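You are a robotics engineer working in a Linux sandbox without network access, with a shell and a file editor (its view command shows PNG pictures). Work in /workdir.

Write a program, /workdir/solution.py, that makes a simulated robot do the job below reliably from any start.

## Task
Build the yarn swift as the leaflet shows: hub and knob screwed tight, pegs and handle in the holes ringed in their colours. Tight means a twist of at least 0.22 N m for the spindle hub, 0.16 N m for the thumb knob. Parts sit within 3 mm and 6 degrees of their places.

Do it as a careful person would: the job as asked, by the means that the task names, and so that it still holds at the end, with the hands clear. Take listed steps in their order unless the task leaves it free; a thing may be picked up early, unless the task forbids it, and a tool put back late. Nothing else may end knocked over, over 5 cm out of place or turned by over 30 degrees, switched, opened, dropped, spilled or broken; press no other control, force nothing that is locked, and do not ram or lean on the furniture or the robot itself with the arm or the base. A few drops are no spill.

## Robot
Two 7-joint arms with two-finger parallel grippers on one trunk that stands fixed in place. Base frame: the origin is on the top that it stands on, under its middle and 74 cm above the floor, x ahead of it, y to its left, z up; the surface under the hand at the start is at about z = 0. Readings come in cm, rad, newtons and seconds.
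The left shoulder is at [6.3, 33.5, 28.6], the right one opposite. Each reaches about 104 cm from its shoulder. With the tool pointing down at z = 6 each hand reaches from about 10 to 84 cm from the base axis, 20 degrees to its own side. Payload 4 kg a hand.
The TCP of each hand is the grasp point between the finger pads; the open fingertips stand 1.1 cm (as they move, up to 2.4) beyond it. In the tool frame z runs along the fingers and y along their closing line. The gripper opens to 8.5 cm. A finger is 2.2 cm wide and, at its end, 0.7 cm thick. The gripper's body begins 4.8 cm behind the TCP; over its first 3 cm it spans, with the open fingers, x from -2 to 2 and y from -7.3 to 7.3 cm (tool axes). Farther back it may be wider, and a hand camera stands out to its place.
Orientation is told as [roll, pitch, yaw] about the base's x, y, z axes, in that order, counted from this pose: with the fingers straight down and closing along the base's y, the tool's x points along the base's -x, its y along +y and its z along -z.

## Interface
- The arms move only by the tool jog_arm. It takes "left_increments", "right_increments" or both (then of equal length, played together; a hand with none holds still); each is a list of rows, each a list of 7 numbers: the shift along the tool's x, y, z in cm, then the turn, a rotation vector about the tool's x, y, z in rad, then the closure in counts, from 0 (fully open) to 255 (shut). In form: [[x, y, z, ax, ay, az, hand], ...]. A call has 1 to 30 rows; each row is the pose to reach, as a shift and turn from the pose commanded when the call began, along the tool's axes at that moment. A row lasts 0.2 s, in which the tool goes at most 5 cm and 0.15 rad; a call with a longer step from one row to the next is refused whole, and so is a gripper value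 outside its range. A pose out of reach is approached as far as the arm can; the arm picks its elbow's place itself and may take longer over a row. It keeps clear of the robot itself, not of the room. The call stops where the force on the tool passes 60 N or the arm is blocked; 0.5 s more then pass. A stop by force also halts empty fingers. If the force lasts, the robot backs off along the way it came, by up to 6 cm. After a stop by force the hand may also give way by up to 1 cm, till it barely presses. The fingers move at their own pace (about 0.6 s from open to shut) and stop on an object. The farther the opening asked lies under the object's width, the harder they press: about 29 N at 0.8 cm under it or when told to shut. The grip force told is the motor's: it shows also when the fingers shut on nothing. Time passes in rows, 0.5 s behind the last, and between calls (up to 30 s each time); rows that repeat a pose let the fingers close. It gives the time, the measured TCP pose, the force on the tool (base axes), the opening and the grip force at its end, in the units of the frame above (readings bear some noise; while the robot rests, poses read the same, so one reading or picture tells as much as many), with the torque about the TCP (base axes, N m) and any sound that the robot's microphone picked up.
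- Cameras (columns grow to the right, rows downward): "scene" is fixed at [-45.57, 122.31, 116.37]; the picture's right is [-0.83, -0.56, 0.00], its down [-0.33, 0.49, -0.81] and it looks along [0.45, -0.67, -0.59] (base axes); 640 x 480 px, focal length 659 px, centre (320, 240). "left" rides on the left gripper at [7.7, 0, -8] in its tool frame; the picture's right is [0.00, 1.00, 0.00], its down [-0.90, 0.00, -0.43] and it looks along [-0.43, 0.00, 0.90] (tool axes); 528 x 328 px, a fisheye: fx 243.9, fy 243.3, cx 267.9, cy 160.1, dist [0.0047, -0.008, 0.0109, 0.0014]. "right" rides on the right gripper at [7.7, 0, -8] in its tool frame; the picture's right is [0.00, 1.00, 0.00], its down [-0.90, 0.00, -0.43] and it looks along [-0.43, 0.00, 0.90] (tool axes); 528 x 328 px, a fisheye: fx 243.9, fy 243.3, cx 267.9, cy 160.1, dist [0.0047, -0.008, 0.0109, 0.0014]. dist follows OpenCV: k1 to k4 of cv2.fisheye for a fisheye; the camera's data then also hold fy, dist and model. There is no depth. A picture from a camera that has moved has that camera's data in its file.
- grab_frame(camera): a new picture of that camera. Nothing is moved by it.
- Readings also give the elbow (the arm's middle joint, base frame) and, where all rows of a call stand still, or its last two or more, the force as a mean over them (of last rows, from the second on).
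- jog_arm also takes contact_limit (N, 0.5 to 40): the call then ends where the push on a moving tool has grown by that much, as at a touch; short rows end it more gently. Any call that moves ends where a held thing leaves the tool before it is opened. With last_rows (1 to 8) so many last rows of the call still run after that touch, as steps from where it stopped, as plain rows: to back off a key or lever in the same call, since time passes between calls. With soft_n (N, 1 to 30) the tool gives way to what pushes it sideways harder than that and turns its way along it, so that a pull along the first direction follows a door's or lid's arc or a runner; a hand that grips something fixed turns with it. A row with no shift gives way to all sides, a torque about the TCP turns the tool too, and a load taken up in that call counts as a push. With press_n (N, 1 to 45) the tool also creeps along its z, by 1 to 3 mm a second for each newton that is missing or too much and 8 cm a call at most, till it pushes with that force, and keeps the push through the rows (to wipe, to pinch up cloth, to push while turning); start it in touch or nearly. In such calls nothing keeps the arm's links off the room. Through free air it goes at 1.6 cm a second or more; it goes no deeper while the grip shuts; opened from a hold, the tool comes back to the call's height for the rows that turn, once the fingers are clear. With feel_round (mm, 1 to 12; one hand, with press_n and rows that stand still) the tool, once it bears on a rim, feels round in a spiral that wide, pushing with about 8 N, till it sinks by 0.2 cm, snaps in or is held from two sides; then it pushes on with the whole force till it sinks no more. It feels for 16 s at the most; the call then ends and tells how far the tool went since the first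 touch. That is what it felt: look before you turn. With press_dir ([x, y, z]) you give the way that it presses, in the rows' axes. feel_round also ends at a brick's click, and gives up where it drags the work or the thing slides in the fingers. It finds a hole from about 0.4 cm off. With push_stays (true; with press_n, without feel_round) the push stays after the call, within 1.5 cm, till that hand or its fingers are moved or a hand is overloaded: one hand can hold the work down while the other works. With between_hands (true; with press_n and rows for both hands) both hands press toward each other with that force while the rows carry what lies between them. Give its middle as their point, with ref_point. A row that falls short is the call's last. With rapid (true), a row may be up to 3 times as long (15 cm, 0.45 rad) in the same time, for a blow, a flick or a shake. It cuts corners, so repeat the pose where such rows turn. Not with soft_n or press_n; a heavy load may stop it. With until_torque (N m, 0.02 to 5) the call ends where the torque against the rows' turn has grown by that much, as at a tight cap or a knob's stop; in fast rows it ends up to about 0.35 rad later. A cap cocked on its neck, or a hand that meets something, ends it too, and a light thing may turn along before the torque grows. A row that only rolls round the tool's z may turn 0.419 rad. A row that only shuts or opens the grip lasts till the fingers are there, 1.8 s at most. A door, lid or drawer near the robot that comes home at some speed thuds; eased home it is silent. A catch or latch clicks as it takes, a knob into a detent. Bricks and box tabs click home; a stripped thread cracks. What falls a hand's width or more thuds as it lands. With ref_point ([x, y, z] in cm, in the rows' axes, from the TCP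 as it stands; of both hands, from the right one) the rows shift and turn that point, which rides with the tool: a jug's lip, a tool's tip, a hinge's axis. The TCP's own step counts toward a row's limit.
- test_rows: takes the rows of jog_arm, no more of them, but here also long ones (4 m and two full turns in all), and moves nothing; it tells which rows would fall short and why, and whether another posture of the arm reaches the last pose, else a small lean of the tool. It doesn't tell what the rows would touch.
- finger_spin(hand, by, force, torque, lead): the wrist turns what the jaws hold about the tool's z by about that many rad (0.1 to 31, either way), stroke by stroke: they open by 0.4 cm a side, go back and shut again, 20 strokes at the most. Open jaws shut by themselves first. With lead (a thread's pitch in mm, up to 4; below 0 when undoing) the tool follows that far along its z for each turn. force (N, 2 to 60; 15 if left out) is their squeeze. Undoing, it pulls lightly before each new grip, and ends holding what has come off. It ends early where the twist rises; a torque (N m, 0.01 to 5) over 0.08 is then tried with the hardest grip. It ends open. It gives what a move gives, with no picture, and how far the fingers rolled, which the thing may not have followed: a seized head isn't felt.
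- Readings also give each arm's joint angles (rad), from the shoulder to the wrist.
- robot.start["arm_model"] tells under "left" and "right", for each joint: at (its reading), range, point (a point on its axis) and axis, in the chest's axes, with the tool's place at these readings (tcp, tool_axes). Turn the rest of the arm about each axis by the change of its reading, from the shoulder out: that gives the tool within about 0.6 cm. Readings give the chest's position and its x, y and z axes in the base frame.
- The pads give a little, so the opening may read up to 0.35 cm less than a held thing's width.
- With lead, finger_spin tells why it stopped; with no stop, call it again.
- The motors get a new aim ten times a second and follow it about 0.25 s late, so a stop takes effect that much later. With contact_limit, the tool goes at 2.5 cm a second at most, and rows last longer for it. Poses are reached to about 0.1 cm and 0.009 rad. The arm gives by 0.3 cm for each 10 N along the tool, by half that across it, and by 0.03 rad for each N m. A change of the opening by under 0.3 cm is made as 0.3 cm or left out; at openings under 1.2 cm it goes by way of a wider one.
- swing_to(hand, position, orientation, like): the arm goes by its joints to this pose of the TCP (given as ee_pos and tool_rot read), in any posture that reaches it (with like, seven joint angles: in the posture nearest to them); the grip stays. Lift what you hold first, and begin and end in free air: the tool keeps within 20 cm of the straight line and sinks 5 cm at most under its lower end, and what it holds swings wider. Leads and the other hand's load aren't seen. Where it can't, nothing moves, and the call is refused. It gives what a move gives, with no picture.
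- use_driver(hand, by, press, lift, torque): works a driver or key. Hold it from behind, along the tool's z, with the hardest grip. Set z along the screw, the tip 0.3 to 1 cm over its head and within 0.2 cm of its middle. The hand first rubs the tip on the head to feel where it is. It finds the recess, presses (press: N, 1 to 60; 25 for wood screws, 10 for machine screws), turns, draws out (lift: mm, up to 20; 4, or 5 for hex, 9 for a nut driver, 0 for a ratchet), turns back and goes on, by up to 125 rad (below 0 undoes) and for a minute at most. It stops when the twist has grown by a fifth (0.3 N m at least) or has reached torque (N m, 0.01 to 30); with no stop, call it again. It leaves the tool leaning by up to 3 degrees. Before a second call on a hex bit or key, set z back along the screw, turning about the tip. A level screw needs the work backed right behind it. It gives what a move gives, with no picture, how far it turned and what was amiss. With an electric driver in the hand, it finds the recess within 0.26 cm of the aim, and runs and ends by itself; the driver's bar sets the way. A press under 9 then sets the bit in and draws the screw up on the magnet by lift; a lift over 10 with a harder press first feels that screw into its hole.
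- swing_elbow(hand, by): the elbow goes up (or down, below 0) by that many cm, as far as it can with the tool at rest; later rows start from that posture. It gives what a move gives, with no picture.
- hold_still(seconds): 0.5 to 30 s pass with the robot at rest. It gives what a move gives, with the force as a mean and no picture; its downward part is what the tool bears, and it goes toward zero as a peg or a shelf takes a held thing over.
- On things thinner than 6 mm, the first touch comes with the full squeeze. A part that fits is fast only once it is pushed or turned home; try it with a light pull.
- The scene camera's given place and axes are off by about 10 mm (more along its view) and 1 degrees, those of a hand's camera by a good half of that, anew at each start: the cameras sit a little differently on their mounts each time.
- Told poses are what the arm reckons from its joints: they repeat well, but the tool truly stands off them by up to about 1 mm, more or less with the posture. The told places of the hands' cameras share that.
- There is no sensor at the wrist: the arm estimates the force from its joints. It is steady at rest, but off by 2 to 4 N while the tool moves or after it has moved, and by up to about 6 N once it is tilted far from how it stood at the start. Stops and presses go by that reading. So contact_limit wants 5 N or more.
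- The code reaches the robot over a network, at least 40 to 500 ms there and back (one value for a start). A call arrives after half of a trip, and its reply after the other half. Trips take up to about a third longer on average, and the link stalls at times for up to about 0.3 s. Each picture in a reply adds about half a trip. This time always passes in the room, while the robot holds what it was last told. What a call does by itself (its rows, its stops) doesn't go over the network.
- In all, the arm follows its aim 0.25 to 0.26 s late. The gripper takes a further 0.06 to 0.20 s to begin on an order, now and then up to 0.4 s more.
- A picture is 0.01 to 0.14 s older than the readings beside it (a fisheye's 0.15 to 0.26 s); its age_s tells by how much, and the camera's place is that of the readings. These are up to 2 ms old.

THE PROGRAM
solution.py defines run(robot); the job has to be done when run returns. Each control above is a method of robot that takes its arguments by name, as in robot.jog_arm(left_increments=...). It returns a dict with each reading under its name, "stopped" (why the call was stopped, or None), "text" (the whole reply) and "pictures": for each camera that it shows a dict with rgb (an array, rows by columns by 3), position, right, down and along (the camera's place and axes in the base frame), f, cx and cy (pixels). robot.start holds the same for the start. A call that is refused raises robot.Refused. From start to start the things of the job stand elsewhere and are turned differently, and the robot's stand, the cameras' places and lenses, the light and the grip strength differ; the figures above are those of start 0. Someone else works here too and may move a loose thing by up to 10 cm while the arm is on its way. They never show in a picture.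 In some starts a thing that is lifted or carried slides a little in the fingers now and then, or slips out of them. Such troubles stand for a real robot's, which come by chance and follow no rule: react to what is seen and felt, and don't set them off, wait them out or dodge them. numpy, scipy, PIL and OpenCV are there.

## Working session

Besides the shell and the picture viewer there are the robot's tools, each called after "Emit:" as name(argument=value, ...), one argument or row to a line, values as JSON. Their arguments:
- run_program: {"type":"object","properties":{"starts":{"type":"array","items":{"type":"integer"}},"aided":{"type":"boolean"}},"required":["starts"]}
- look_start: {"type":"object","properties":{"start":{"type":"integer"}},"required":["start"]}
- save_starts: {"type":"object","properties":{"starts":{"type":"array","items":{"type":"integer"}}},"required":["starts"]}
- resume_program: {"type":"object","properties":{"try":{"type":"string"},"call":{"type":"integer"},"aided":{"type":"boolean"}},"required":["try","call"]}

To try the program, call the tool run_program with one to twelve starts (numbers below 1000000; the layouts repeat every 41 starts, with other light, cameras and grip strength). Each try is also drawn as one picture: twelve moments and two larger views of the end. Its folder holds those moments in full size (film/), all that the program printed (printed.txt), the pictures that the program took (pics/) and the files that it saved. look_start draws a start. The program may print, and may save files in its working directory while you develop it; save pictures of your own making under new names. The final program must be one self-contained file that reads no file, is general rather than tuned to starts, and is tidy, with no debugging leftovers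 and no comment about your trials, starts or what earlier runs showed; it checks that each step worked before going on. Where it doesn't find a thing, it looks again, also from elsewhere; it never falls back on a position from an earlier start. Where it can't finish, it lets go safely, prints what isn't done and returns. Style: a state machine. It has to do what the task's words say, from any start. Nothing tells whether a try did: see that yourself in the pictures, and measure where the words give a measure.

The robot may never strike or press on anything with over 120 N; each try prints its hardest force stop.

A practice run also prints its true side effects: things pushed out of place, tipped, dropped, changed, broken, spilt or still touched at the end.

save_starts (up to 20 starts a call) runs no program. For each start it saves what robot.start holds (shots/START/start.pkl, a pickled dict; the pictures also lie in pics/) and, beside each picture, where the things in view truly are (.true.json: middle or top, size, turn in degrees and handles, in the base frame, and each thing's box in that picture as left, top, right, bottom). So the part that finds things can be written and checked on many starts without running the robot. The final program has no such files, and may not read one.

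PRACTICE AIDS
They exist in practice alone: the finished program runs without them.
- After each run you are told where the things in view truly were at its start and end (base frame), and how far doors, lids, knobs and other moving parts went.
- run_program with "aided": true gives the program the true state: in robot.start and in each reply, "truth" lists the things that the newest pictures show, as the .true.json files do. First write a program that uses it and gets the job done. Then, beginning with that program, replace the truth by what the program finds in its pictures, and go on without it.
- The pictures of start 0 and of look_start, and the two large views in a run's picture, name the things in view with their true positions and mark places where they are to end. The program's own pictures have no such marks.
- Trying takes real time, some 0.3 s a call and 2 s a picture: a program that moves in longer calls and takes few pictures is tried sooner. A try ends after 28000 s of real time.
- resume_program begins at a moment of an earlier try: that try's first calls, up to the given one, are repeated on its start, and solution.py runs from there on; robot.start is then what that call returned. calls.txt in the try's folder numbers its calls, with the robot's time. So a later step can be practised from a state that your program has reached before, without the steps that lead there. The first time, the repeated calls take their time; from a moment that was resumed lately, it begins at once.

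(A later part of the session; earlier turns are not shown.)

```bash
cd /workdir; cat src/b_shapes.py src/c_vision.py
```

```text
# ---------------------------------------------------------------- shapes

BLUE, BROWN, TAN, YELLOW, GREEN, TEAL, RED, GREY, DARK, MINT, STEEL, HIDDEN, NOTHING = range(13)


class Solid:
    """A convex piece of one colour, spanned between two polygons of equal corner count."""

    def __init__(self, bottom, top, colour):
        n = len(bottom)
        self.colour = colour
        self.corners = np.vstack([bottom, top]).astype(float)
        self.low, self.high = self.corners.min(0), self.corners.max(0)
        self.centre = (self.low + self.high) / 2
        self.radius = norm(self.corners - self.centre).max()
        i, j = np.arange(n), (np.arange(n) + 1) % n
        faces = np.vstack([np.c_[i, j, j + n], [[0, 1, 2], [n, n + 1, n + 2]]])
        a, b, c = (self.corners[faces[:, k]] for k in range(3))
        normals = np.cross(b - a, c - a)
        normals *= (np.sign(np.sum(normals * (a - self.centre), 1)) / norm(normals))[:, None]
        self.normals, self.offsets = normals, np.sum(normals * a, 1)
        self.edges = np.vstack([np.c_[i, j], np.c_[i + n, j + n], np.c_[j, j + n]])
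        self.edge_faces = np.vstack([np.c_[i, np.full(n, n)], np.c_[i, np.full(n, n + 1)], np.c_[i, j]])
        self.is_mark = (self.high - self.low).min() < 0.05

    def hit(self, origin, rays):
        """How far along each unit ray the solid begins; inf where the ray misses it."""
        distance = np.full(len(rays), np.inf)
        to_centre = self.centre - origin
        near = np.flatnonzero(to_centre @ to_centre - np.maximum(rays @ to_centre, 0) ** 2 < self.radius ** 2)
        if len(near):
            slope = rays[near] @ self.normals.T
            t = (self.offsets - self.normals @ origin) / np.where(np.abs(slope) < 1e-9, 1e-9, slope)
            enter = np.where(slope <= -1e-9, t, -np.inf).max(1)
            leave = np.where(slope > -1e-9, t, np.inf).min(1)
            distance[near] = np.where((enter < leave) & (enter > 0), enter, np.inf)
        return distance

    def outline(self, eye, spacing):
        """Points on the silhouette as seen from eye, an angle of spacing apart, with their outward directions."""
        front = self.normals @ eye > self.offsets
        edges = self.edges[front[self.edge_faces[:, 0]] != front[self.edge_faces[:, 1]]]
        start, along = self.corners[edges[:, 0]], self.corners[edges[:, 1]] - self.corners[edges[:, 0]]
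        sight = start + along / 2 - eye
        seen_length = np.cumsum(norm(np.cross(along, sight)) / norm(sight) ** 2)
        if not len(edges):
            return start, along
        steps = np.interp(np.arange(spacing / 2, seen_length[-1], spacing), np.r_[0, seen_length], np.arange(len(edges) + 1))
        index = steps.astype(int)
        points = start[index] + along[index] * (steps - index)[:, None]
        outward = np.cross(along[index], points - eye)
        return points, outward * (np.sign(np.sum(outward * (points - self.centre), 1)) / norm(outward))[:, None]

    def skin(self, spacing):
        """Points all over the surface, about spacing apart."""
        axes = [np.linspace(a, b, int((b - a) / spacing) + 2) for a, b in zip(self.low, self.high)]
        points = np.stack(np.meshgrid(*axes), -1).reshape(-1, 3)
        height = points @ self.normals.T - self.offsets
        face, outside = height.argmax(1), height.max(1)
        return (points - self.normals[face] * outside[:, None])[np.abs(outside) < 0.55 * spacing]


def box(x, y, z, colour):
    square = [(x[0], y[0]), (x[1], y[0]), (x[1], y[1]), (x[0], y[1])]
    return Solid(np.c_[square, [z[0]] * 4], np.c_[square, [z[1]] * 4], colour)


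def turned(profile, colour, x=0.0, sides=24):
    """The solids of a turned shape, given as (height, radius) pairs, about an upright axis through x."""
    angles = (np.arange(sides) + 0.5) * 2 * np.pi / sides
    rims = [np.c_[x + r * np.cos(angles), r * np.sin(angles), np.full(sides, z)] for z, r in profile]
    return [Solid(a, b, colour) for a, b in zip(rims, rims[1:]) if b[0, 2] != a[0, 2]]


def mark(x, z, radius, colour, layer=1):
    """A painted disc, or the mouth of a hole, on a level face; a negative layer puts it on an underside."""
    return turned([(z, radius), (z + 0.004 * layer, radius)], colour, x)


def glare(profile):
    """The flat top of a lacquered part, which mirrors the room and so may show any colour."""
    return mark(0, *profile[-1], HIDDEN)


def notched_bar(length, width, height, notch_up, colour):
    y, gap = (-width / 2, width / 2), width / 2 + 0.05
    web = (0, height / 2) if notch_up else (height / 2, height)
    return [box((-length / 2, -gap), y, (0, height), colour), box((gap, length / 2), y, (0, height), colour),
            box((-gap, gap), y, web, colour)]


def swift_arm(notch_up, colour):
    solids = notched_bar(40, 3, ARM_HEIGHT, notch_up, colour) + mark(0, 1.1 if notch_up else ARM_HEIGHT, 0.41, DARK)
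    solids += mark(0, 0 if notch_up else 1.1, 0.41, DARK, -1)
    for side in (-1, 1):
        solids += mark(side * PEG_HOLE, ARM_HEIGHT, 1.17, GREEN) + mark(side * PEG_HOLE, ARM_HEIGHT, 0.6, colour, 2)
        for x in (9.5, PEG_HOLE, 15.5):
            solids += mark(side * x, ARM_HEIGHT, 0.5, DARK, 3)
    return solids


def foot_bar(notch_up):
    pads = [solid for side in (-1, 1) for solid in mark(side * 11.3, 0, 1.25, DARK, -1)]
    return notched_bar(26, 3.6, FOOT_HEIGHT, notch_up, BROWN) + pads


class Shape:
    """What one kind of thing looks like. Its origin is the middle of its underside; a bar lies along x."""

    def __init__(self, solids, is_turned=False, skin_spacing=0.6):
        self.solids, self.is_turned = solids, is_turned
        self.colour = solids[0].colour
        self.bulk = [solid for solid in solids if not solid.is_mark]
        self.corners = np.vstack([solid.corners for solid in self.bulk])
        self.size = np.ptp(self.corners, axis=0)
        self.middle = self.corners.min(0) + self.size / 2
        self.cloud = np.vstack([solid.skin(skin_spacing) for solid in self.bulk])
        self.boxes = np.array([[solid.low, solid.high] for solid in self.bulk])


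FOOT_HEIGHT, HUB_HEIGHT, RING_HEIGHT, ARM_HEIGHT = 2.7, 3.0, 0.8, 2.2
STUD_TOP, SPINDLE_LENGTH, TENON, PITCH = 4.1, 8.0, 1.3, 0.125
PEG_HOLE, HANDLE_HOLE, BLOCK_HOLES, BLOCK_HEIGHT = 12.5, 18.6, (-9.0, -4.5, 0.0, 4.5, 9.0), 2.4
PEG_PROFILE = np.array([(0, 0.36), (0.3, 0.45), (TENON, 0.45), (TENON, 0.66), (8.35, 0.66), (8.55, 0.88), (9.0, 0.88), (9.4, 0.51)])
HANDLE_PROFILE = np.array([(0, 0.38), (0.3, 0.47), (TENON, 0.47), (TENON, 0.8), (2.75, 1.05), (4.35, 1.09), (5.3, 0.58)])

SHAPES = {
    "studded foot bar": Shape(foot_bar(True) + turned([(1.35, 0.38), (STUD_TOP, 0.38)], STEEL)),
    "cross foot bar": Shape(foot_bar(False) + mark(0, FOOT_HEIGHT, 0.43, DARK) + mark(0, 1.35, 0.43, DARK, -1)),
    "lower arm": Shape(swift_arm(True, TAN)),
    "upper arm": Shape(swift_arm(False, YELLOW) + mark(HANDLE_HOLE, ARM_HEIGHT, 1.17, RED)
                       + mark(HANDLE_HOLE, ARM_HEIGHT, 0.6, YELLOW, 2) + mark(HANDLE_HOLE, ARM_HEIGHT, 0.5, DARK, 3)),
    "spindle hub": Shape(turned([(0, 1.79), (HUB_HEIGHT, 1.79)], TAN) + mark(0, 0, 0.43, DARK, -1)
                         + turned([(HUB_HEIGHT, 0.37), (SPINDLE_LENGTH, 0.37)], STEEL), True),
    "bearing ring": Shape(turned([(0, 1.55), (RING_HEIGHT, 1.55)], GREY) + mark(0, RING_HEIGHT, 0.42, DARK)
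                          + mark(0, 0, 0.42, DARK, -1), True),
    "thumb knob": Shape(turned([(0, 1.68), (1.85, 1.68), (2.3, 1.19)], TEAL, sides=8) + mark(0, 0, 0.45, DARK, -1), True),
    "skein peg": Shape(turned(PEG_PROFILE, GREEN) + glare(PEG_PROFILE), True),
    "winding handle": Shape(turned(HANDLE_PROFILE, RED) + glare(HANDLE_PROFILE), True),
    "peg block": Shape([box((-11.2, 11.2), (-2.2, 2.2), (0, BLOCK_HEIGHT), BROWN)]
                       + [solid for x in BLOCK_HOLES for solid in mark(x, BLOCK_HEIGHT, 0.5, DARK)]),
    "leaflet": Shape([Solid([(-9.65, -21, 0), (9.65, -21, 0), (9.65, 21, 0), (-9.65, 21, 0)],
                            [(3.2, -21, 26.5), (4.0, -21, 26.5), (4.0, 21, 26.5), (3.2, 21, 26.5)], GREY)], skin_spacing=1.5),
    "arm base": Shape(turned([(0, 4.7), (22, 4.7), (24, 5.6), (36, 5.6)], GREY, sides=16), True, skin_spacing=1.5),
    "trunk": Shape(turned([(0, 5.2), (8, 5.2)], GREY, sides=16) + [box((-14, 4.5), (-4.5, 4.5), (7.5, 10.5), DARK),
                                                                   box((-14, 2), (-3, 3), (10.5, 40), DARK)], skin_spacing=1.5),
}


def filled_block(holes):
    """The peg block and the pegs that stand in it, as one shape."""
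    pegs = [solid for x in holes for solid in turned(PEG_PROFILE + (BLOCK_HEIGHT - TENON, 0), GREEN, x, sides=12)]
    return Shape(SHAPES["peg block"].solids + pegs, skin_spacing=1.5)


def fingertip(opening):
    """How far the fingertips stand beyond the TCP."""
    return np.interp(opening, [1.7, 3.25, 4.4, 5.9, 7.3, 8.5], [2.41, 2.34, 2.19, 1.9, 1.55, 1.12])


def gripper_boxes(opening):
    """The gripper, its camera and the wrist as boxes (low and high corner) in the tool frame."""
    half, tip = opening / 2, fingertip(opening)
    finger = [[(-1.1, half, tip - 0.8), (1.1, half + 0.75, tip)],
              [(-1.1, half, tip - 4.0), (1.1, half + 1.4, tip - 0.6)],
              [(-1.9, half - 0.2, tip - 6.0), (1.9, half + 3.0, tip - 3.9)],
              [(-1.9, half / 2, -6.5), (1.9, min(7.3, half + 4.7), tip - 5.5)]]
    mirrored = [[(x0, -y1, z0), (x1, -y0, z1)] for (x0, y0, z0), (x1, y1, z1) in finger]
    body = [[(-2.0, -7.3, -10.0), (2.0, 7.3, -4.8)], [(-3.8, -4.3, -16.0), (3.8, 4.3, -7.8)],
            [(3.0, -2.2, -13.0), (10.0, 2.2, -7.4)], [(-4.7, -4.9, -36.0), (9.0, 4.9, -14.0)]]
    return np.array(finger + mirrored + body)


def finger_solids(opening):
    """What the hand's own camera sees of the gripper, in the tool frame."""
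    def level(side, x, inner, outer, z):
        return [(-x, side * inner, z), (x, side * inner, z), (x, side * outer, z), (-x, side * outer, z)]

    half, tip = opening / 2, fingertip(opening)
    pieces = [((1.13, half - 0.03, half + 0.9, tip), (1.13, half - 0.03, half + 1.5, tip - 3.9)),
              ((1.95, half - 0.05, half + 1.3, tip - 4.1), (1.95, 0.4 + half / 5, 2.2 + half / 4, -7.2)),
              ((1.3, half + 0.5, half + 2.9, tip - 4.0), (1.3, 3.0, 7.0, -7.0))]
    return [box((-1.6, 1.6), (-3.0, 3.0), (-7.0, -4.8), HIDDEN)] + [
        Solid(level(side, *low), level(side, *high), HIDDEN) for side in (-1, 1) for low, high in pieces]


def cast(eye, rays, bodies):
    """Distance, colour and solid (as its id) of what each unit ray meets first; bodies are (solids, pose) pairs."""
    distance, colour, which = np.full(len(rays), np.inf), np.full(len(rays), NOTHING), np.zeros(len(rays), np.int64)
    for solids, T in bodies:
        origin, local_rays = (eye - T[:3, 3]) @ T[:3, :3], rays @ T[:3, :3]
        for solid in solids:
            t = solid.hit(origin, local_rays)
            nearer = t < distance
            distance[nearer], colour[nearer], which[nearer] = t[nearer], solid.colour, id(solid)
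    return distance, colour, which


# ---------------------------------------------------------------- pictures

# Each colour's tint (log red/green, log blue/green) runs from a washed-out to a full one, and its log brightness
# lies in a range; all are counted from the table top's.
PALETTE = {
    BLUE: ((-0.02, 0.02), (0.01, -0.01), (-1.1, 0.4)),
    GREY: ((0.085, -0.07), (0.14, -0.14), (-0.7, 1.0)),
    DARK: ((0.06, -0.03), (0.16, -0.12), (-9.0, -0.95)),
    MINT: ((0.02, -0.17), (0.04, -0.24), (-0.2, 1.0)),
    BROWN: ((0.24, -0.14), (0.43, -0.37), (-9.0, -0.35)),
    TAN: ((0.25, -0.31), (0.35, -0.49), (-1.1, 0.4)),
    YELLOW: ((0.215, -0.53), (0.28, -0.9), (-1.5, 0.4)),
    GREEN: ((-0.2, -0.32), (-0.6, -0.68), (-9.0, -0.3)),
    TEAL: ((-0.35, -0.05), (-1.0, -0.02), (-9.0, -0.3)),
    RED: ((0.6, -0.03), (1.3, -0.15), (-9.0, -0.3)),
}

# LOOKS_LIKE[colour, label]: how well that label in a picture suits a surface of that colour.
LOOKS_LIKE = np.eye(NOTHING + 1)
LOOKS_LIKE[STEEL, [GREY, DARK]] = 1.0
LOOKS_LIKE[BROWN, DARK] = 0.8


def sample(image, pixels, interpolation=cv2.INTER_LINEAR, outside=0):
    """The image's values at a two-dimensional array of pixels."""
    return cv2.remap(image, pixels.astype(np.float32), None, interpolation, borderValue=outside)


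class View:
    """One picture of a hand camera, with each pixel labelled by its colour."""

    def __init__(self, picture, hand):
        self.hand = hand
        self.told_camera = camera_pose(picture)
        self.tool = self.told_camera @ inverse(hand.told_mount)
        self.focal = np.array([picture["f"], picture["fy"]])
        self.centre = np.array([picture["cx"], picture["cy"]])
        self.distortion = np.r_[np.array(picture["dist"])[::-1], 1.0]
        self.rgb = np.asarray(picture["rgb"], np.float32)
        self.fingers = (finger_solids(hand.opening), self.tool)
        red, green, blue = np.log(cv2.GaussianBlur(self.rgb, (0, 0), 0.8) + 5).transpose(2, 0, 1)
        self.tints = np.dstack([red - green, blue - green, (red + green + blue) / 3])
        rows, columns = np.indices(red.shape)
        self.in_lens = np.hypot(columns - self.centre[0], rows - self.centre[1]) < 258
        self.contrast = cv2.GaussianBlur(np.abs(self.tints[..., 2] - cv2.GaussianBlur(self.tints[..., 2], (0, 0), 2.0)), (0, 0), 1.0)
        self.labels, self.near_green = None, None

    @property
    def camera(self):
        return self.told_camera @ self.hand.correction

    @property
    def eye(self):
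        return self.camera[:3, 3]

    def project(self, points, camera=None):
        local = apply(inverse(self.camera if camera is None else camera), points)
        radius = np.maximum(np.hypot(local[..., 0], local[..., 1]), 1e-9)
        angle = np.arctan2(radius, local[..., 2])
        scale = angle * np.polyval(self.distortion, np.minimum(angle, 1.3) ** 2) / radius
        return local[..., :2] * scale[..., None] * self.focal + self.centre

    def table_tints(self):
        """The tints seen in front of the robot, where most of the picture is table top."""
        x, y = np.meshgrid(np.arange(10, 46, 0.5), np.arange(-25, 25, 0.5))
        pixels = self.project(np.dstack([x, y, 0 * x]))
        seen = sample(self.unhidden([self.fingers]).astype(np.uint8), pixels, cv2.INTER_NEAREST) > 0
        return sample(self.tints, pixels)[seen]

    def label(self):
        """Label the pixels, taking the table top as the measure of colour cast and of brightness."""
        self.tints[..., :2] -= self.hand.table_tint
        clear = self.unhidden([self.fingers])
        brightness = self.tints[..., 2]
        table = (clear & (norm(self.tints[..., :2]) < 0.05)).astype(np.float32)
        usual = np.percentile(brightness[table > 0 if table.sum() > 500 else clear], 60)
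        table *= np.abs(brightness - usual) < 0.5
        total, weight = (cv2.blur(cv2.blur(a, (91, 91)), (91, 91)) for a in (table * brightness, table))
        brightness -= (total + 0.05 * usual) / (weight + 0.05)
        distances = []
        for pale, full, levels in PALETTE.values():
            (da, db), a, b = np.subtract(full, pale).tolist(), self.tints[..., 0] - pale[0], self.tints[..., 1] - pale[1]
            share = np.clip((a * da + b * db) / (da * da + db * db), 0, 1)
            distances.append((a - share * da) ** 2 + (b - share * db) ** 2 + (0.2 * (brightness - np.clip(brightness, *levels))) ** 2)
        self.labels = np.where(clear, np.array(list(PALETTE))[np.argmin(distances, 0)], HIDDEN).astype(np.uint8)
        self.near_green = cv2.dilate((self.labels == GREEN).astype(np.uint8), np.ones((7, 7), np.uint8))
        return self

    def unhidden(self, bodies):
        """The pixels that none of the bodies covers."""
        covered = np.zeros(self.in_lens.shape, np.uint8)
        for solids, T in bodies:
            eye = apply(inverse(T), self.eye)
            for solid in solids:
                pixels = self.project(apply(T, solid.outline(eye, 0.01)[0]))
                if len(pixels) > 2 and not solid.is_mark:
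                    around = pixels - pixels.mean(0)
                    cv2.fillPoly(covered, [pixels[np.argsort(np.arctan2(*around.T))].round().astype(np.int32)], 1)
        return self.in_lens & (cv2.dilate(covered, np.ones((3, 3), np.uint8)) == 0)

    def labels_at(self, pixels):
        return sample(self.labels, pixels, cv2.INTER_NEAREST, HIDDEN)

    def meets(self, points, bodies):
        """Colour and solid of what the sight lines through the points meet first."""
        rays = points - self.eye
        return cast(self.eye, rays / norm(rays)[:, None], bodies + [self.fingers])


def camera_pose(picture):
    axes = np.array([picture["right"], picture["down"], picture["along"]], float).T
    return pose(picture["position"], Rotation.from_matrix(axes).as_matrix())


def table_tint(views):
    """The tint of the table top in one camera's pictures: the densest cluster among the bluer tints."""
    tints = np.vstack([view.table_tints() for view in views])[:, :2]
    blueness = tints[:, 1] - tints[:, 0]
    tint = np.median(tints[blueness >= np.median(blueness)], 0)
    for _ in range(5):
        tint = tints[norm(tints - tint) < 0.05].mean(0)
    return tint


# ---------------------------------------------------------------- fitting shapes to pictures

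class Outline:
    """The visible outline of one part in one view, and where the picture shows it."""

    def __init__(self, view, part, others, reach):
        self.view, self.part = view, part
        self.points = np.zeros((0, 3))
        self.normals = self.found = self.facing = self.sought = np.zeros((0, 2))
        points, outward, colours = self.visible(others)
        if not len(points):
            return
        pixels = view.project(points)
        normals = view.project(points + 0.01 * outward) - pixels
        scale = norm(normals) / 0.01
        normals /= norm(normals)[:, None]
        offset, valid, in_sight = self.search(pixels, normals, colours, np.maximum(reach * scale, 2.5))
        self.points = apply(inverse(part.pose), points[valid])
        self.facing, self.sought = outward[valid, :2], outward[in_sight | valid, :2]
        self.normals, self.found = normals[valid], (pixels + offset[:, None] * normals)[valid]

    def visible(self, others):
        """Outline points that nothing covers and that have another colour beyond them."""
        view, part = self.view, self.part
        eye = apply(inverse(part.pose), view.eye)
        pieces = [(solid, *solid.outline(eye, 0.008 if solid.radius < 2 else 0.016)) for solid in part.shape.solids
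                  if solid.radius / norm(solid.centre - eye) > 0.016 and solid.colour != HIDDEN]
        if not pieces:
            return (), (), ()
        points = apply(part.pose, np.vstack([p for _, p, _ in pieces]))
        outward = np.vstack([o for _, _, o in pieces]) @ part.pose[:3, :3].T
        colours, solids = (np.concatenate([np.full(len(p), f(solid)) for solid, p, _ in pieces]) for f in (lambda s: s.colour, id))
        keep = view.labels_at(view.project(points)[None])[0] != HIDDEN if len(points) else np.zeros(0, bool)
        points, outward, colours, solids = points[keep], outward[keep], colours[keep], solids[keep]
        pixel = outward * norm(points - view.eye)[:, None] / view.focal[0]
        probes = np.vstack([points + k * pixel for k in (-2, -0.3, 0.7, 2.5)])
        distance, seen, met = (a.reshape(4, -1) for a in view.meets(probes, [part.body] + [other.body for other in others]))
        keep = ((met[1] == solids) & (seen[0] == colours) & (seen[2] != colours) & (seen[3] == seen[2]) & (seen[2] != HIDDEN)
                & (distance[2] > distance[1] - 0.3))
        is_spot = np.isin(solids, [id(solid) for solid, _, _ in pieces if solid.is_mark and solid.colour != part.shape.colour])
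        return points[keep], outward[keep], np.where(is_spot, DARK, colours)[keep]

    def search(self, pixels, normals, colours, reach):
        """Along each normal: the offset at which the colour ends, first by the labels, then to a part of a pixel."""
        view = self.view
        span = np.ceil(min(reach.max(), 40)) + 3
        steps = np.arange(-span, span + 1)
        line = pixels[:, None] + steps[:, None] * normals[:, None]
        labels = view.labels_at(line)
        inside = np.where((colours == DARK)[:, None], -sample(view.tints, line)[..., 2] / 0.4, LOOKS_LIKE[colours[:, None], labels])
        step = sum(inside[:, 2 - k:-3 - k] - inside[:, 3 + k:inside.shape[1] - 2 + k] for k in range(3)) / 3
        middle = steps[2:-3] + 0.5
        step = np.minimum(step, 1.5) * (np.abs(middle) <= reach[:, None]) * (labels[:, 5:] != HIDDEN) * (labels[:, :-5] != HIDDEN)
        best = (step * (1 - 0.3 * np.abs(middle) / reach[:, None])).argmax(1)
        valid = step[np.arange(len(best)), best] > 0.5
        in_sight = (labels[:, int(span) - 3:int(span) + 4] != HIDDEN).all(1)
        offset = middle[best]
        fine = np.arange(-3.5, 3.6, 0.5)
        along = np.c_[-normals[:, 1], normals[:, 0]]
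        for _ in range(2):
            line = pixels[:, None] + (offset[:, None] + fine)[..., None] * normals[:, None]
            profile = sum(sample(view.rgb, line + k * along[:, None]) for k in (-1, 0, 1))
            inner, outer = profile[:, :3].mean(1), profile[:, -3:].mean(1)
            contrast = outer - inner
            hue = outer - inner * (np.sum(outer * inner, 1) / (np.sum(inner * inner, 1) + 1))[:, None]
            contrast = np.where((norm(hue) > 0.25 * norm(contrast))[:, None], hue, contrast)
            slope = np.maximum(np.diff(np.sum(profile * contrast[:, None], 2), axis=1), 0) ** 2 + 1e-9
            slope *= np.exp(-(fine[1:] - 0.25) ** 2 / 12)
            offset = offset + np.sum(slope * (fine[1:] - 0.25), 1) / slope.sum(1)
        return offset, valid, in_sight

    def errors(self, part_pose, camera):
        """The distances, in pixels, between the projected outline and the one in the picture."""
        return np.sum((self.view.project(apply(part_pose, self.points), camera) - self.found) * self.normals, 1)

    def matched(self):
        """Which way the outline faces, seen from above, at each point that the picture bears out."""
        tolerance = np.maximum(1.5, 0.09 * self.view.focal[0] / norm(apply(self.part.pose, self.points) - self.view.eye))
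        return self.facing[np.abs(self.errors(self.part.pose, self.view.camera)) < tolerance]


def motion(values):
    return pose(values[:3], turn(values[3:]))


def adjust(outlines_at, groups, reaches):
    """Least squares on outlines, searched within each of the reaches in turn.

    A group is (things, frame, spread): parts that move as one about the frame, or one hand whose camera is corrected;
    spread is how far each of the six shifts and turns is expected to go, 0 for not at all. Returns the last outlines.
    """
    spread = np.array([s for _, _, s in groups], float)
    free = np.argwhere(spread > 0)
    total = np.zeros_like(spread)
    for reach in reaches:
        outlines = outlines_at(reach)
        used = [outline for outline in outlines if len(outline.points)]
        for softness in (2.0, 1.0, 0.5) if used else ():
            errors = [outline.errors(outline.part.pose, outline.view.camera) for outline in used]
            slopes = np.zeros((len(free), sum(map(len, errors))))
            for row, (g, k) in zip(slopes, free):
                things, frame, _ = groups[g]
                nudge, start = motion(np.eye(6)[k] * 1e-4), 0
                for outline, error in zip(used, errors):
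                    if outline.part in things:
                        moved = outline.errors(frame @ nudge @ inverse(frame) @ outline.part.pose, outline.view.camera)
                    else:
                        moved = outline.errors(outline.part.pose, outline.view.camera @ nudge) if outline.view.hand in things else error
                    row[start:start + len(error)] = (moved - error) / 1e-4
                    start += len(error)
            errors = np.concatenate(errors)
            weights = 0.3 / (1 + (errors / (softness * max(1.0, np.median(np.abs(errors)) * 2))) ** 2)
            stiffness = spread[spread > 0] ** -2.0
            step = np.zeros_like(spread)
            step[spread > 0] = -np.linalg.solve(slopes * weights @ slopes.T + np.diag(stiffness),
                                                slopes * weights @ errors + stiffness * total[spread > 0])
            total += step
            for (things, frame, _), values in zip(groups, step):
                for thing in things:
                    if frame is None:
                        thing.correction = thing.correction @ motion(values)
                    else:
                        thing.pose = frame @ motion(values) @ inverse(frame) @ thing.pose
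    return outlines


class Part:
    """One thing on the table; pose is None while its place isn't known."""

    def __init__(self, name, T=None):
        self.name, self.shape, self.pose = name, SHAPES[name], T
        self.last_seen = None  # where to look first while it is lost
        self.step = None  # the step that built it in
        self.hole = None  # where it stands in the peg block
        self.dead_ends = []  # poses from which it couldn't be brought to its place

    def lose(self):
        self.last_seen, self.pose, self.hole = self.middle, None, None

    def has_lain(self, T):
        """Whether the pose is much like one of its dead ends."""
        axis = 2 if self.shape.is_turned else 0
        return any(norm((T - old)[:3, 3]) < 2.5 and T[:3, axis] @ old[:3, axis] > 0.95 and T[2, 2] - old[2, 2] < 0.3 for old in self.dead_ends)

    @property
    def has_fallen(self):
        """Whether it has been lost before, and so may lie any way up."""
        return self.last_seen is not None

    @property
    def body(self):
        return self.shape.solids, self.pose

    @property
    def middle(self):
        return apply(self.pose, self.shape.middle)

    @property
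    def cloud(self):
        return apply(self.pose, self.shape.cloud)

    @property
    def yaw(self):
        return azimuth(self.pose[:, 0])

    @property
    def upright(self):
        return bool(self.pose[2, 2] > 0.95)
```

```bash
cd /workdir; cat src/d_find.py src/e_hand.py
```

```text
# ---------------------------------------------------------------- finding things

TABLE_HALF = np.array([42.5, 62.5])
ON_TABLE = (3, 3, 0, 0, 0, 0.3)
ASKEW = (1.5, 1.5, 1.5, 0.15, 0.15, 0.15)
MOUNT_SPREAD = (0.6, 0.6, 0.6, 0.012, 0.012, 0.012)


def fit_groups(parts, views, others, groups, reaches, enough=20):
    """Adjust the groups to the parts' outlines; returns the share then matched, in all and in the worst direction, as a mean.

    With fewer than enough points of outline in sight, the share counts for less.
    """
    def outlines_at(reach):
        return [Outline(view, part, [other for other in everything if other is not part], reach) for view in views for part in parts]

    everything = parts + [other for other in others if other not in parts]
    outlines = adjust(outlines_at, groups, reaches)
    sought = np.vstack([np.zeros((0, 2))] + [outline.sought for outline in outlines])
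    matched = np.vstack([np.zeros((0, 2))] + [outline.matched() for outline in outlines])
    share, prior = len(matched) / max(enough, len(sought)), 4 * np.eye(2)
    return (share + np.linalg.eigvals(np.linalg.solve(sought.T @ sought + prior, matched.T @ matched + share * prior)).real.min()) / 2


def fit(part, views, others, spread=ON_TABLE, reaches=(1.0, 0.4), frame=None, enough=20):
    """Move the part onto its outline, about its middle unless a frame is given."""
    return fit_groups([part], views, others, [([part], pose(part.middle) if frame is None else frame, spread)], reaches, enough)


def calibrate(parts, views, others, reaches):
    """Correct the mounts of the cameras together with the places of the parts that they see."""
    hands = {view.hand.side: view.hand for view in views}.values()
    groups = [([part], pose(part.middle), ON_TABLE) for part in parts] + [([hand], None, MOUNT_SPREAD) for hand in hands]
    return fit_groups(parts, views, others, groups, reaches)


def likeness(part, views, others):
    """How well the pictures bear out the part at its pose, from 0 to 1, and how much of it is in sight, in views."""
    hits, counts, whole = np.zeros(3), np.zeros(3), 1e-9
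    bodies = [part.body] + [other.body for other in others if other is not part]
    for view in views:
        eye = apply(inverse(part.pose), view.eye)
        inner, outer = [], []
        for solid in part.shape.solids:
            size = solid.radius / norm(solid.centre - eye)
            points, outward = solid.outline(eye, min(size / 2, 0.02))
            if size > 0.006:
                inwards = 2 / np.maximum(solid.high - solid.low, 2 / 0.6)
                inner += [points + (solid.centre - points) * inwards - 0.15 * outward * (solid.radius > 2)]
                outer += [points + outward * np.maximum(0.5, 0.015 * norm(points - eye))[:, None]] * (not solid.is_mark)
        if not outer:
            continue
        inner, outer = (apply(part.pose, np.vstack(points)) for points in (inner, outer))
        points = np.vstack([inner, outer])
        pixels = view.project(points)[None]
        labels, brightness = view.labels_at(pixels)[0], sample(view.tints, pixels)[0, :, 2]
        _, colours, solids = view.meets(points, bodies)
        is_inner = np.arange(len(points)) < len(inner)
        own = np.isin(solids, [id(solid) for solid in part.shape.solids]) & is_inner
        seen = (labels != HIDDEN) & (colours != HIDDEN)
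        body = seen & own & (colours == part.shape.colour)
        if part.shape.colour == BROWN:
            body &= sample(view.near_green, pixels, cv2.INTER_NEAREST)[0] == 0
        if not body.any():
            continue
        around, detail = seen & ~is_inner & (colours != part.shape.colour), seen & own & (colours != part.shape.colour)
        same = labels == part.shape.colour
        shows_detail = np.where(colours == STEEL, (labels == GREY) | ~same & (sample(view.contrast, pixels)[0] > 0.03),
                                (labels == colours) | (brightness < np.median(brightness[body]) - 0.25))
        weight = body.sum() ** -0.5 / norm(part.middle - view.eye) ** 2
        hits += weight * np.array([(body & same).sum(), (around & ~same).sum(), (detail & shows_detail).sum()])
        counts += weight * np.array([body.sum(), around.sum(), detail.sum()])
        whole += (seen & own).sum() / len(inner)
    body, around, detail = np.where(counts > 0, hits / np.maximum(counts, 1e-12), (0, 1, 0.5))
    return body * around * (0.7 + 0.3 * detail), whole


def rating(part, views, others, matched):
    """How well a fitted pose is borne out, by the colours and by the share of the outline that is matched."""
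    score, sight = likeness(part, views, others)
    return (2 * score + min(matched, score + 0.2)) / 3 if sight > 0.3 and part.cloud[:, 2].min() > -0.5 else 0.0


def spots_seen(part, views, others):
    """How many more of the part's holes and dark pads show where they are due than don't, in each view."""
    count, bodies = 0, [part.body] + [other.body for other in others if other is not part]
    for view, spot in itertools.product(views, [solid for solid in part.shape.solids if solid.colour == DARK]):
        points = apply(part.pose, spot.centre + np.outer((0, -1, 1), (spot.radius + 0.85, 0, 0)))
        pixels = view.project(points)[None]
        if view.meets(points[:1], bodies)[2][0] == id(spot) and view.labels_at(pixels)[0, 0] != HIDDEN:
            inside, *beside = sample(view.tints, pixels)[0, :, 2]
            count += 1 if inside < min(beside) - 0.15 else -1
    return count / len(views)


def resting(shape, rotation, x, y):
    """The pose in which the shape, turned so, rests on the table with its middle over the point."""
    T = pose((0, 0, 0), rotation)
    return shifted(T, np.r_[(x, y) - apply(T, shape.middle)[:2], -apply(T, shape.corners)[:, 2].min()])


def levelled(part):
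    """The part's rotation after the least turn that lays it on a face, or a turned part on its side."""
    up = part.pose[2, :3]
    face = part.pose[:3, :3] @ max((up * (0, 0, 1), up * (part.shape.is_turned, 1, 0)), key=norm)
    axis = np.cross(face, UP)
    return turn(axis / max(norm(axis), 1e-9) * np.arctan2(norm(axis), face[2])) @ part.pose[:3, :3]


def settle(part, views, others):
    """Make out how a part that has fallen lies: which of its sides is up, and whether it leans on something."""
    others = [other for other in others if other is not part and is_near(other, part)]
    shape, middle, level = part.shape, part.middle, levelled(part)
    if not shape.is_turned:
        turns = [turn(UP * flip) @ turn([roll, 0, 0]) for flip in (0, np.pi)[:1 + (shape.colour == YELLOW)] for roll in np.arange(4) * np.pi / 2]
    elif abs(level[2, 2]) < 0.7:
        turns = [np.eye(3), level.T @ turn(UP * np.pi) @ level]
    else:
        turns = [np.eye(3)] + [turn([np.pi, 0, 0])] * (shape.colour == TEAL)
    starts = [(resting(shape, level @ R, *middle[:2]), ON_TABLE, 0.0) for R in turns]
    if others or shape.colour in (RED, BROWN):
        starts += [(part.pose @ pose(shape.middle - R @ shape.middle, R), ASKEW, 0.04) for R in turns]
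    ranked = []
    for part.pose, spread, doubt in starts:
        score = rating(part, views, others, fit(part, views, others, spread, (1.5, 0.8, 0.4)))
        ranked.append((score + 0.04 * spots_seen(part, views, others) - doubt, part.pose))
    note("   settle", part.name, [round(float(r[0]), 2) for r in ranked])  # dev
    part.pose = max(ranked, key=lambda entry: entry[0])[1]


def is_near(a, b):
    return norm(a.cloud[::7, None] - b.cloud[::7]).min() < 6


def stances(shape):
    """The ways in which a shape can rest on the table, the usual ones first; what is long lies along x."""
    if shape.is_turned:
        turns = [(0, 0, 0), (0, np.pi / 2, 0)] + [(np.pi, 0, 0)] * (shape.colour == TEAL)
    else:
        turns = [(0, 0, 0)] + [(np.pi / 2, 0, 0), (np.pi, 0, 0)] * int(shape.size[1] < 4)
    poses = [pose(-turn(t) @ shape.middle, turn(t)) for t in turns]
    return [shifted(T, -UP * apply(T, shape.corners)[:, 2].min()) for T in poses]


class TableMap:
    """A grid over the table on which the pictures are laid, seen from above."""

    def __init__(self, low=(-20, -95), high=(95, 95), cell=0.5):
        self.cell = cell
        x, y = np.meshgrid(*(np.arange(a, b, cell) for a, b in zip(low, high)), indexing="ij")
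        self.points = np.dstack([x, y, 0 * x])

    def tally(self, views, height, colours, hidden_by=()):
        """For each cell at that height: the weights of the views that show one of the colours there, and of all that see it."""
        points = self.points + UP * height
        showing, seeing = np.zeros((2, *points.shape[:2]), np.float32)
        for view in views:
            labels = np.where(view.unhidden(hidden_by), view.labels, HIDDEN).astype(np.uint8) if hidden_by else view.labels
            labels = sample(labels, view.project(points), cv2.INTER_NEAREST, HIDDEN)
            weight = (np.abs(view.eye[2] - height) / norm(points - view.eye)) ** 2
            showing += weight * np.isin(labels, colours)
            seeing += weight * (labels != HIDDEN)
        return showing, seeing

    def match(self, evidence, patches, yaws, count, apart):
        """The best places (score, x, y, yaw) for a pattern of weighted rectangles (weight, x range, y range)."""
        size = int(max(np.hypot(np.abs(x).max(), np.abs(y).max()) for _, x, y in patches) / self.cell) + 1
        offsets = np.dstack(np.mgrid[-size:size + 1, -size:size + 1]) * self.cell
        best, best_yaw = np.full(evidence.shape, -np.inf), np.zeros(evidence.shape)
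        for yaw in yaws:
            u, v = offsets @ heading(yaw)[:2], offsets @ heading(yaw + np.pi / 2)[:2]
            masks = [(weight, (x[0] <= u) & (u <= x[1]) & (y[0] <= v) & (v <= y[1])) for weight, x, y in patches]
            kernel = sum(weight * mask / max(1, mask.sum()) for weight, mask in masks)
            score = cv2.filter2D(evidence, -1, kernel.astype(np.float32), borderType=cv2.BORDER_CONSTANT)
            best_yaw[score > best] = yaw
            best = np.maximum(best, score)
        places = []
        for _ in range(count):
            cell = np.unravel_index(best.argmax(), best.shape)
            places.append((best[cell], *self.points[cell][:2], best_yaw[cell]))
            away = (self.points - self.points[cell]) @ turn(UP * best_yaw[cell])
            best[norm(away[..., :2] / apart) < 1] = -np.inf
        return places


def proposals(part, views, others, grid, stance):
    """Poses in that stance at which the pictures show a patch of the part's colour and size."""
    shape = part.shape
    corners = apply(stance, np.vstack([solid.corners for solid in shape.bulk if solid.colour == shape.colour]))
    low, high = corners.min(0), corners.max(0)
    half, middle = (high - low)[:2] / 2, (high + low) / 2
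    is_round = shape.is_turned and abs(stance[2, 2]) > 0.9
    showing, seeing = grid.tally(views, middle[2], [shape.colour] + [GREEN] * (shape.colour == BROWN), [other.body for other in others])
    evidence = showing / (seeing + 0.05)
    patches = [(weight, (-x, x), (-y, y)) for weight, (x, y) in ((1.6, half * (0.85 if is_round else 1)), (-1.6, half + 1.2))]
    yaws = [0.0] if is_round else np.arange(0, np.pi, min(0.4, 1.2 / half.max()))
    places = grid.match(evidence, patches, yaws, 5 if is_round or half.max() > 2 else 2, np.maximum(2.5, half))
    flips = [0] if is_round else deg(np.arange(0, 360, 15)) if half.max() < 2 else [0, np.pi]
    slides = (0, -1.5) if shape is SHAPES["upper arm"] else (0,)
    return [flat_pose(x, y, 0, yaw + flip) @ shifted(stance, -middle * (1, 1, 0) - (slide, 0, 0))
            for score, x, y, yaw in places if score > max(0.1, 0.4 * places[0][0]) for flip in flips for slide in slides]


def find(part, views, others, allowed, least, rests=None, spread=ON_TABLE):
    """Search the views for the part in any of its rests; its pose is left at None unless it scores at least so much."""
    others, grid = [other for other in others if other is not part], TableMap()
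    best = (least, None)
    for stance in rests or stances(part.shape):
        ranked = []
        for part.pose in proposals(part, views, others, grid, stance):
            if allowed(part):
                ranked.append((likeness(part, views, others)[0], part.pose))
        for _, part.pose in sorted(ranked, key=lambda entry: -entry[0])[:3]:
            near = [other for other in others if norm(other.middle - part.middle) < 10 + (other.shape.size.max() + part.shape.size.max()) / 2]
            matched = fit(part, views, near, spread, (1.0, 0.4) if spread is ON_TABLE else (2.5, 1.0, 0.4))
            score = rating(part, views, near, matched)
            trace('   ', part.name, stance[2, 2].round(), part.middle, np.degrees(part.yaw).round(), round(score, 2), round(matched, 2))  # dev
            if score > best[0]:
                best = (score, part.pose)
        if best[0] > 0.82 and best[1] is not None:
            break
        best = (best[0] + 0.02, best[1])
    part.pose = best[1]
    return best[0] if part.pose is not None else 0.0


def find_table(views):
    """The pose of the table top, its x pointing at the wall behind it."""
    grid = TableMap((-50, -110), (110, 110), 1.0)
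    showing, seeing = grid.tally(views, 0, [BLUE])
    patches = [(weight, (-x, x), (-y, y)) for weight, (x, y) in ((1, TABLE_HALF), (-1, TABLE_HALF + 8))]
    _, x, y, yaw = grid.match((showing - 0.4 * seeing) / (seeing + 0.05), patches, deg(np.arange(-75, 76, 1.5)), 1, 1)[0]
    return flat_pose(x, y, 0, yaw)


def find_leaflet(views, ahead):
    """The leaflet's pose: where a piece as wide as it is cut out of the table top, its front towards the robot."""
    grid = TableMap((25, -70), (95, 70))
    showing, seeing = grid.tally(views, 0, [BLUE])
    blue = np.minimum(2 * showing / (seeing + 0.02), 1)
    patches = [(-2, (-9.65, -7), (-21, 21)), (-1, (-9.65, 0), (-21, -18)), (-1, (-9.65, 0), (18, 21)), (-1, (-9.65, 5), (-21, 21)),
               (1, (-12.5, -9.65), (-21, 21)), (0.5, (-9.65, -3), (21, 24)), (0.5, (-9.65, -3), (-24, -21))]
    score, x, y, yaw = grid.match(blue, patches, ahead + deg(np.arange(-40, 41, 1.5)), 1, 1)[0]
    return flat_pose(x, y, 0, yaw) if score > 0.6 else None


# ---------------------------------------------------------------- the hands

WRIST, UPPER_LINK, FOREARM = 30.95, 42.1, 31.4
TWIST_LOW, TWIST_HIGH = deg(45), deg(315)
FULL_OPENING, SHUT = 8.6, 255
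ROW_SHIFT, ROW_TURN, ROWS = 4.0, 0.14, 30


def densify(poses, shift=ROW_SHIFT, angle=ROW_TURN):
    """The path after its first pose, in steps no longer than a row may be."""
    steps = []
    for a, b in zip(poses, poses[1:]):
        way, spin = b[:3, 3] - a[:3, 3], rotvec(inverse(a) @ b)
        count = int(max(norm(way) / shift, norm(spin) / angle)) + 1
        steps += [pose(a[:3, 3] + way * k / count, a[:3, :3] @ turn(spin * k / count)) for k in range(1, count + 1)]
    return steps


class Hand:
    """One arm with its gripper and its camera."""

    def __init__(self, robot, side, readings):
        self.robot, self.side, self.readings = robot, side, readings
        self.sign = 1 if side == "left" else -1
        self.base = np.array([*robot.start["arm_model"][side]["point"][0][:2], 0.0])
        self.shoulder = self.base + UP * robot.start["chest position"][2]
        self.closure = 0
        self.load, self.hold = None, None
        self.told_mount = inverse(self.pose) @ camera_pose(robot.start["pictures"][side])
        self.correction, self.table_tint = np.eye(4), None

    def reading(self, name):
        return np.array(self.readings[f"{self.side}_{name}"])

    @property
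    def pose(self):
        return pose(self.reading("ee_pos"), Rotation.from_euler("xyz", self.reading("tool_rot")).as_matrix() @ TOOL_DOWN)

    @property
    def opening(self):
        return float(self.reading("width"))

    def look(self, labelled=True):
        picture = self.robot.grab_frame(camera=self.side)
        DEV["truth"] = picture.get("truth"); DEV["pics"].append({**picture["pictures"][self.side], "hand": self.side, "truth": DEV["truth"], "st": {k: v for k, v in self.readings.items() if k not in ("pictures", "arm_model", "truth")}, "t": DEV["t"], "correction": self.correction, "parts": [(p.name, p.pose) for p in DEV["scene"].things]})  # dev
        view = View(picture["pictures"][self.side], self)
        return view.label() if labelled else view

    # The arm's own coordinates of a tool pose: azimuth and radius about its base, height, twist, lean and bank.
    # The twist is the yaw counted from the azimuth; the last joint limits it to less than a full turn.

    def coordinates(self, T):
        yaw, lean, bank = tool_angles(T)
        out = T[:3, 3] - self.base
        return np.array([azimuth(out), norm(out[:2]), out[2], (yaw - azimuth(out)) % (2 * np.pi), lean, bank])

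    def place_of(self, coordinates):
        direction, radius, height, twist, lean, bank = coordinates
        return tool_pose(self.base + heading(direction) * radius + UP * height, direction + twist, lean, bank)

    @property
    def here(self):
        """The present coordinates, the twist unwrapped as the last joint stands unless the forearm is rolled over."""
        coordinates, joints = self.coordinates(self.pose), self.reading("joint angles")
        twist = np.pi - self.sign * joints[6] * (abs(joints[4]) < np.pi / 2)
        coordinates[3] = twist + wrap(coordinates[3] - twist)
        return coordinates

    @property
    def is_tangled(self):
        """Whether the shoulder or the wrist has gone over into a mirror posture, in which joints soon meet their ends."""
        joints = self.reading("joint angles")
        return abs(joints[2]) > 1.5 or abs(joints[4]) > 1.5 or joints[5] < 0

    def raise_elbow(self):
        """Bring the elbow back up if it has drifted to a side."""
        joints = self.reading("joint angles")
        if abs(joints[2]) > 0.7 and abs(joints[1]) > 0.12:
            with contextlib.suppress(self.robot.Refused):
                self.readings.update(self.robot.swing_elbow(hand=self.side, by=40))
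            note("   elbow", self.side, joints, self.reading("joint angles"), self.readings["time_s"] - DEV["t"]); DEV["t"] = self.readings["time_s"]  # dev

    def swing(self, coordinates):
        """Go there by the joints, ending in the plain posture; says whether the robot finds a way."""
        T = self.place_of(coordinates)
        plain = [-self.sign * coordinates[0], 0.3, 0, 1.9, 0, 0.6, self.sign * (np.pi - coordinates[3])]
        angles = Rotation.from_matrix(T[:3, :3] @ TOOL_DOWN).as_euler("xyz")
        before = self.reading("joint angles")  # dev
        try:
            self.readings.update(self.robot.swing_to(hand=self.side, position=T[:3, 3].tolist(), orientation=angles.tolist(),
                                                     like=list(map(float, plain))))
        except self.robot.Refused:
            note("   swing refused", before)  # dev
            return False
        note("   swing", self.side, before, self.reading("joint angles"), self.readings["time_s"] - DEV["t"], self.readings["stopped"]); DEV["t"] = self.readings["time_s"]  # dev
        return True

    def strain(self, T):
        """How awkward a pose is for the arm with its elbow up; infinite out of reach."""
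        out = T[:3, 3] - WRIST * T[:3, 2] - self.shoulder
        distance, radius, direction = norm(out), norm(out[:2]), azimuth(out)
        if not 24.5 < distance < 72 or radius < 18 or T[2, 2] > -0.45:
            return np.inf
        dip = np.arctan2(out[2], radius) - np.arccos((FOREARM ** 2 + distance ** 2 - UPPER_LINK ** 2) / (2 * FOREARM * distance))
        forward, side = heading(direction), heading(direction + np.pi / 2)
        forearm, under = forward * np.cos(dip) + UP * np.sin(dip), forward * np.sin(dip) - UP * np.cos(dip)
        bend = np.arccos(np.clip(forearm @ T[:3, 2], -1, 1))
        strain = np.inf
        for branch in (1, -1) if bend < deg(110) else ():
            roll = np.arctan2(branch * side @ T[:3, 2], branch * under @ T[:3, 2])
            hinge = side * np.cos(roll) - under * np.sin(roll)
            twist = abs(np.arctan2(-hinge @ T[:3, 0], -hinge @ T[:3, 1]))
            if abs(roll) < deg(125 if branch > 0 else 50) and twist < deg(152):
                excess = [(distance - 64) / 5, (31 - distance) / 4, (twist - deg(110)) / deg(25), (abs(roll) - deg(30)) / deg(50)]
                strain = min(strain, np.sum(np.maximum(excess, 0) ** 2) + (branch < 0))
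        return strain

    def rows(self, poses):
        rows, start, last = [], inverse(self.pose), np.zeros(3)
        for T in poses:
            spin = rotvec(start @ T)
            last = min(spin, spin * (1 - 2 * np.pi / max(norm(spin), 1e-9)), key=lambda option: norm(option - last))
            rows.append([*map(float, (start @ T)[:3, 3]), *map(float, last), self.closure])
        return rows

    def reaches(self, poses):
        """Whether the robot finds the whole path in reach."""
        picks = np.unique(np.linspace(0, len(poses) - 1, ROWS).round().astype(int))
        try:
            text = self.robot.test_rows(**{f"{self.side}_increments": self.rows([poses[k] for k in picks])})["text"]
        except self.robot.Refused as refusal:
            note("test_rows refused", refusal)  # dev
            return False
        if "every row is in reach" not in text: note("test_rows", text[:300])  # dev
        return "every row is in reach" in text

    def jog(self, rows, **options):
        return jog({self: rows}, **options)

    def follow(self, poses, shift=ROW_SHIFT, angle=ROW_TURN):
        """Move through free air, and come to rest."""
        follow({self: densify([self.pose, *poses], shift, angle)})

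    def probe(self, T, force, shift=0.3):
        """Move to the pose, but stop at a touch; returns how far the tool stands above it."""
        for first in range(3):
            poses = densify([self.pose, T], shift)
            if self.jog(self.rows(poses[:ROWS]), contact_limit=force) or len(poses) <= ROWS:
                break
        return self.pose[2, 3] - T[2, 3]

    def open(self, opening):
        """Set the opening, without moving the tool."""
        self.load = None
        closure = int(np.clip(round(SHUT * (1 - opening / FULL_OPENING)), 0, SHUT))
        if closure != self.closure:
            self.closure = closure
            self.jog([[0] * 6 + [closure]])

    def grip(self, part, width):
        """Shut the fingers on the part, and check that they stop at its width."""
        self.closure = SHUT
        self.jog([[0] * 6 + [SHUT]])
        if not -0.45 < self.opening - width < 0.4:
            raise Trouble(f"the fingers found {self.opening:.1f} cm where the {part.name} is {width:.1f} cm wide")
        self.load, self.hold, part.hole = part, inverse(self.pose) @ part.pose, None

    def carried(self):
        """Check that the load is still between the fingers, and update its pose."""
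        if self.load:
            self.load.pose = self.pose @ self.hold
            if self.opening < 0.45:
                part, self.load = self.load, None
                part.lose()
                raise Trouble(f"the {part.name} slipped out of the fingers")


def jog(rows, **options):
    """One call of jog_arm, with rows for one hand or both; returns why it ended early, or None."""
    first = next(iter(rows))
    reply = first.robot.jog_arm(**{f"{hand.side}_increments": rows[hand] for hand in rows}, **options)
    first.readings.update(reply)
    DEV["t"] = reply["time_s"]  # dev
    extra = [l.split("; the commanded")[0][:130] for l in reply["text"].split("\n") if not l.startswith(("time_s", "left_", "right_", "chest", "left joints", "right joints", "stops so far")) and "as much as was asked" not in l]  # dev
    if extra: note("   |", extra, "z", first.pose[2, 3], "F", first.reading("ft_force"))  # dev
    for hand in rows:
        hand.carried()
    return reply["stopped"] or ("out of reach" if "out of reach" in reply["text"] else None)


def follow(paths):
    """Play the hands' paths together, with two rows of rest at the end."""
    count = max(map(len, paths.values())) + 2
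    for first in range(0, count, ROWS):
        picks = range(first, min(first + ROWS, count))
        stop = jog({hand: hand.rows([path[min(k, len(path) - 1)] for k in picks]) for hand, path in paths.items()})
        if stop:
            raise Trouble(f"the arm stopped short ({stop})")
```

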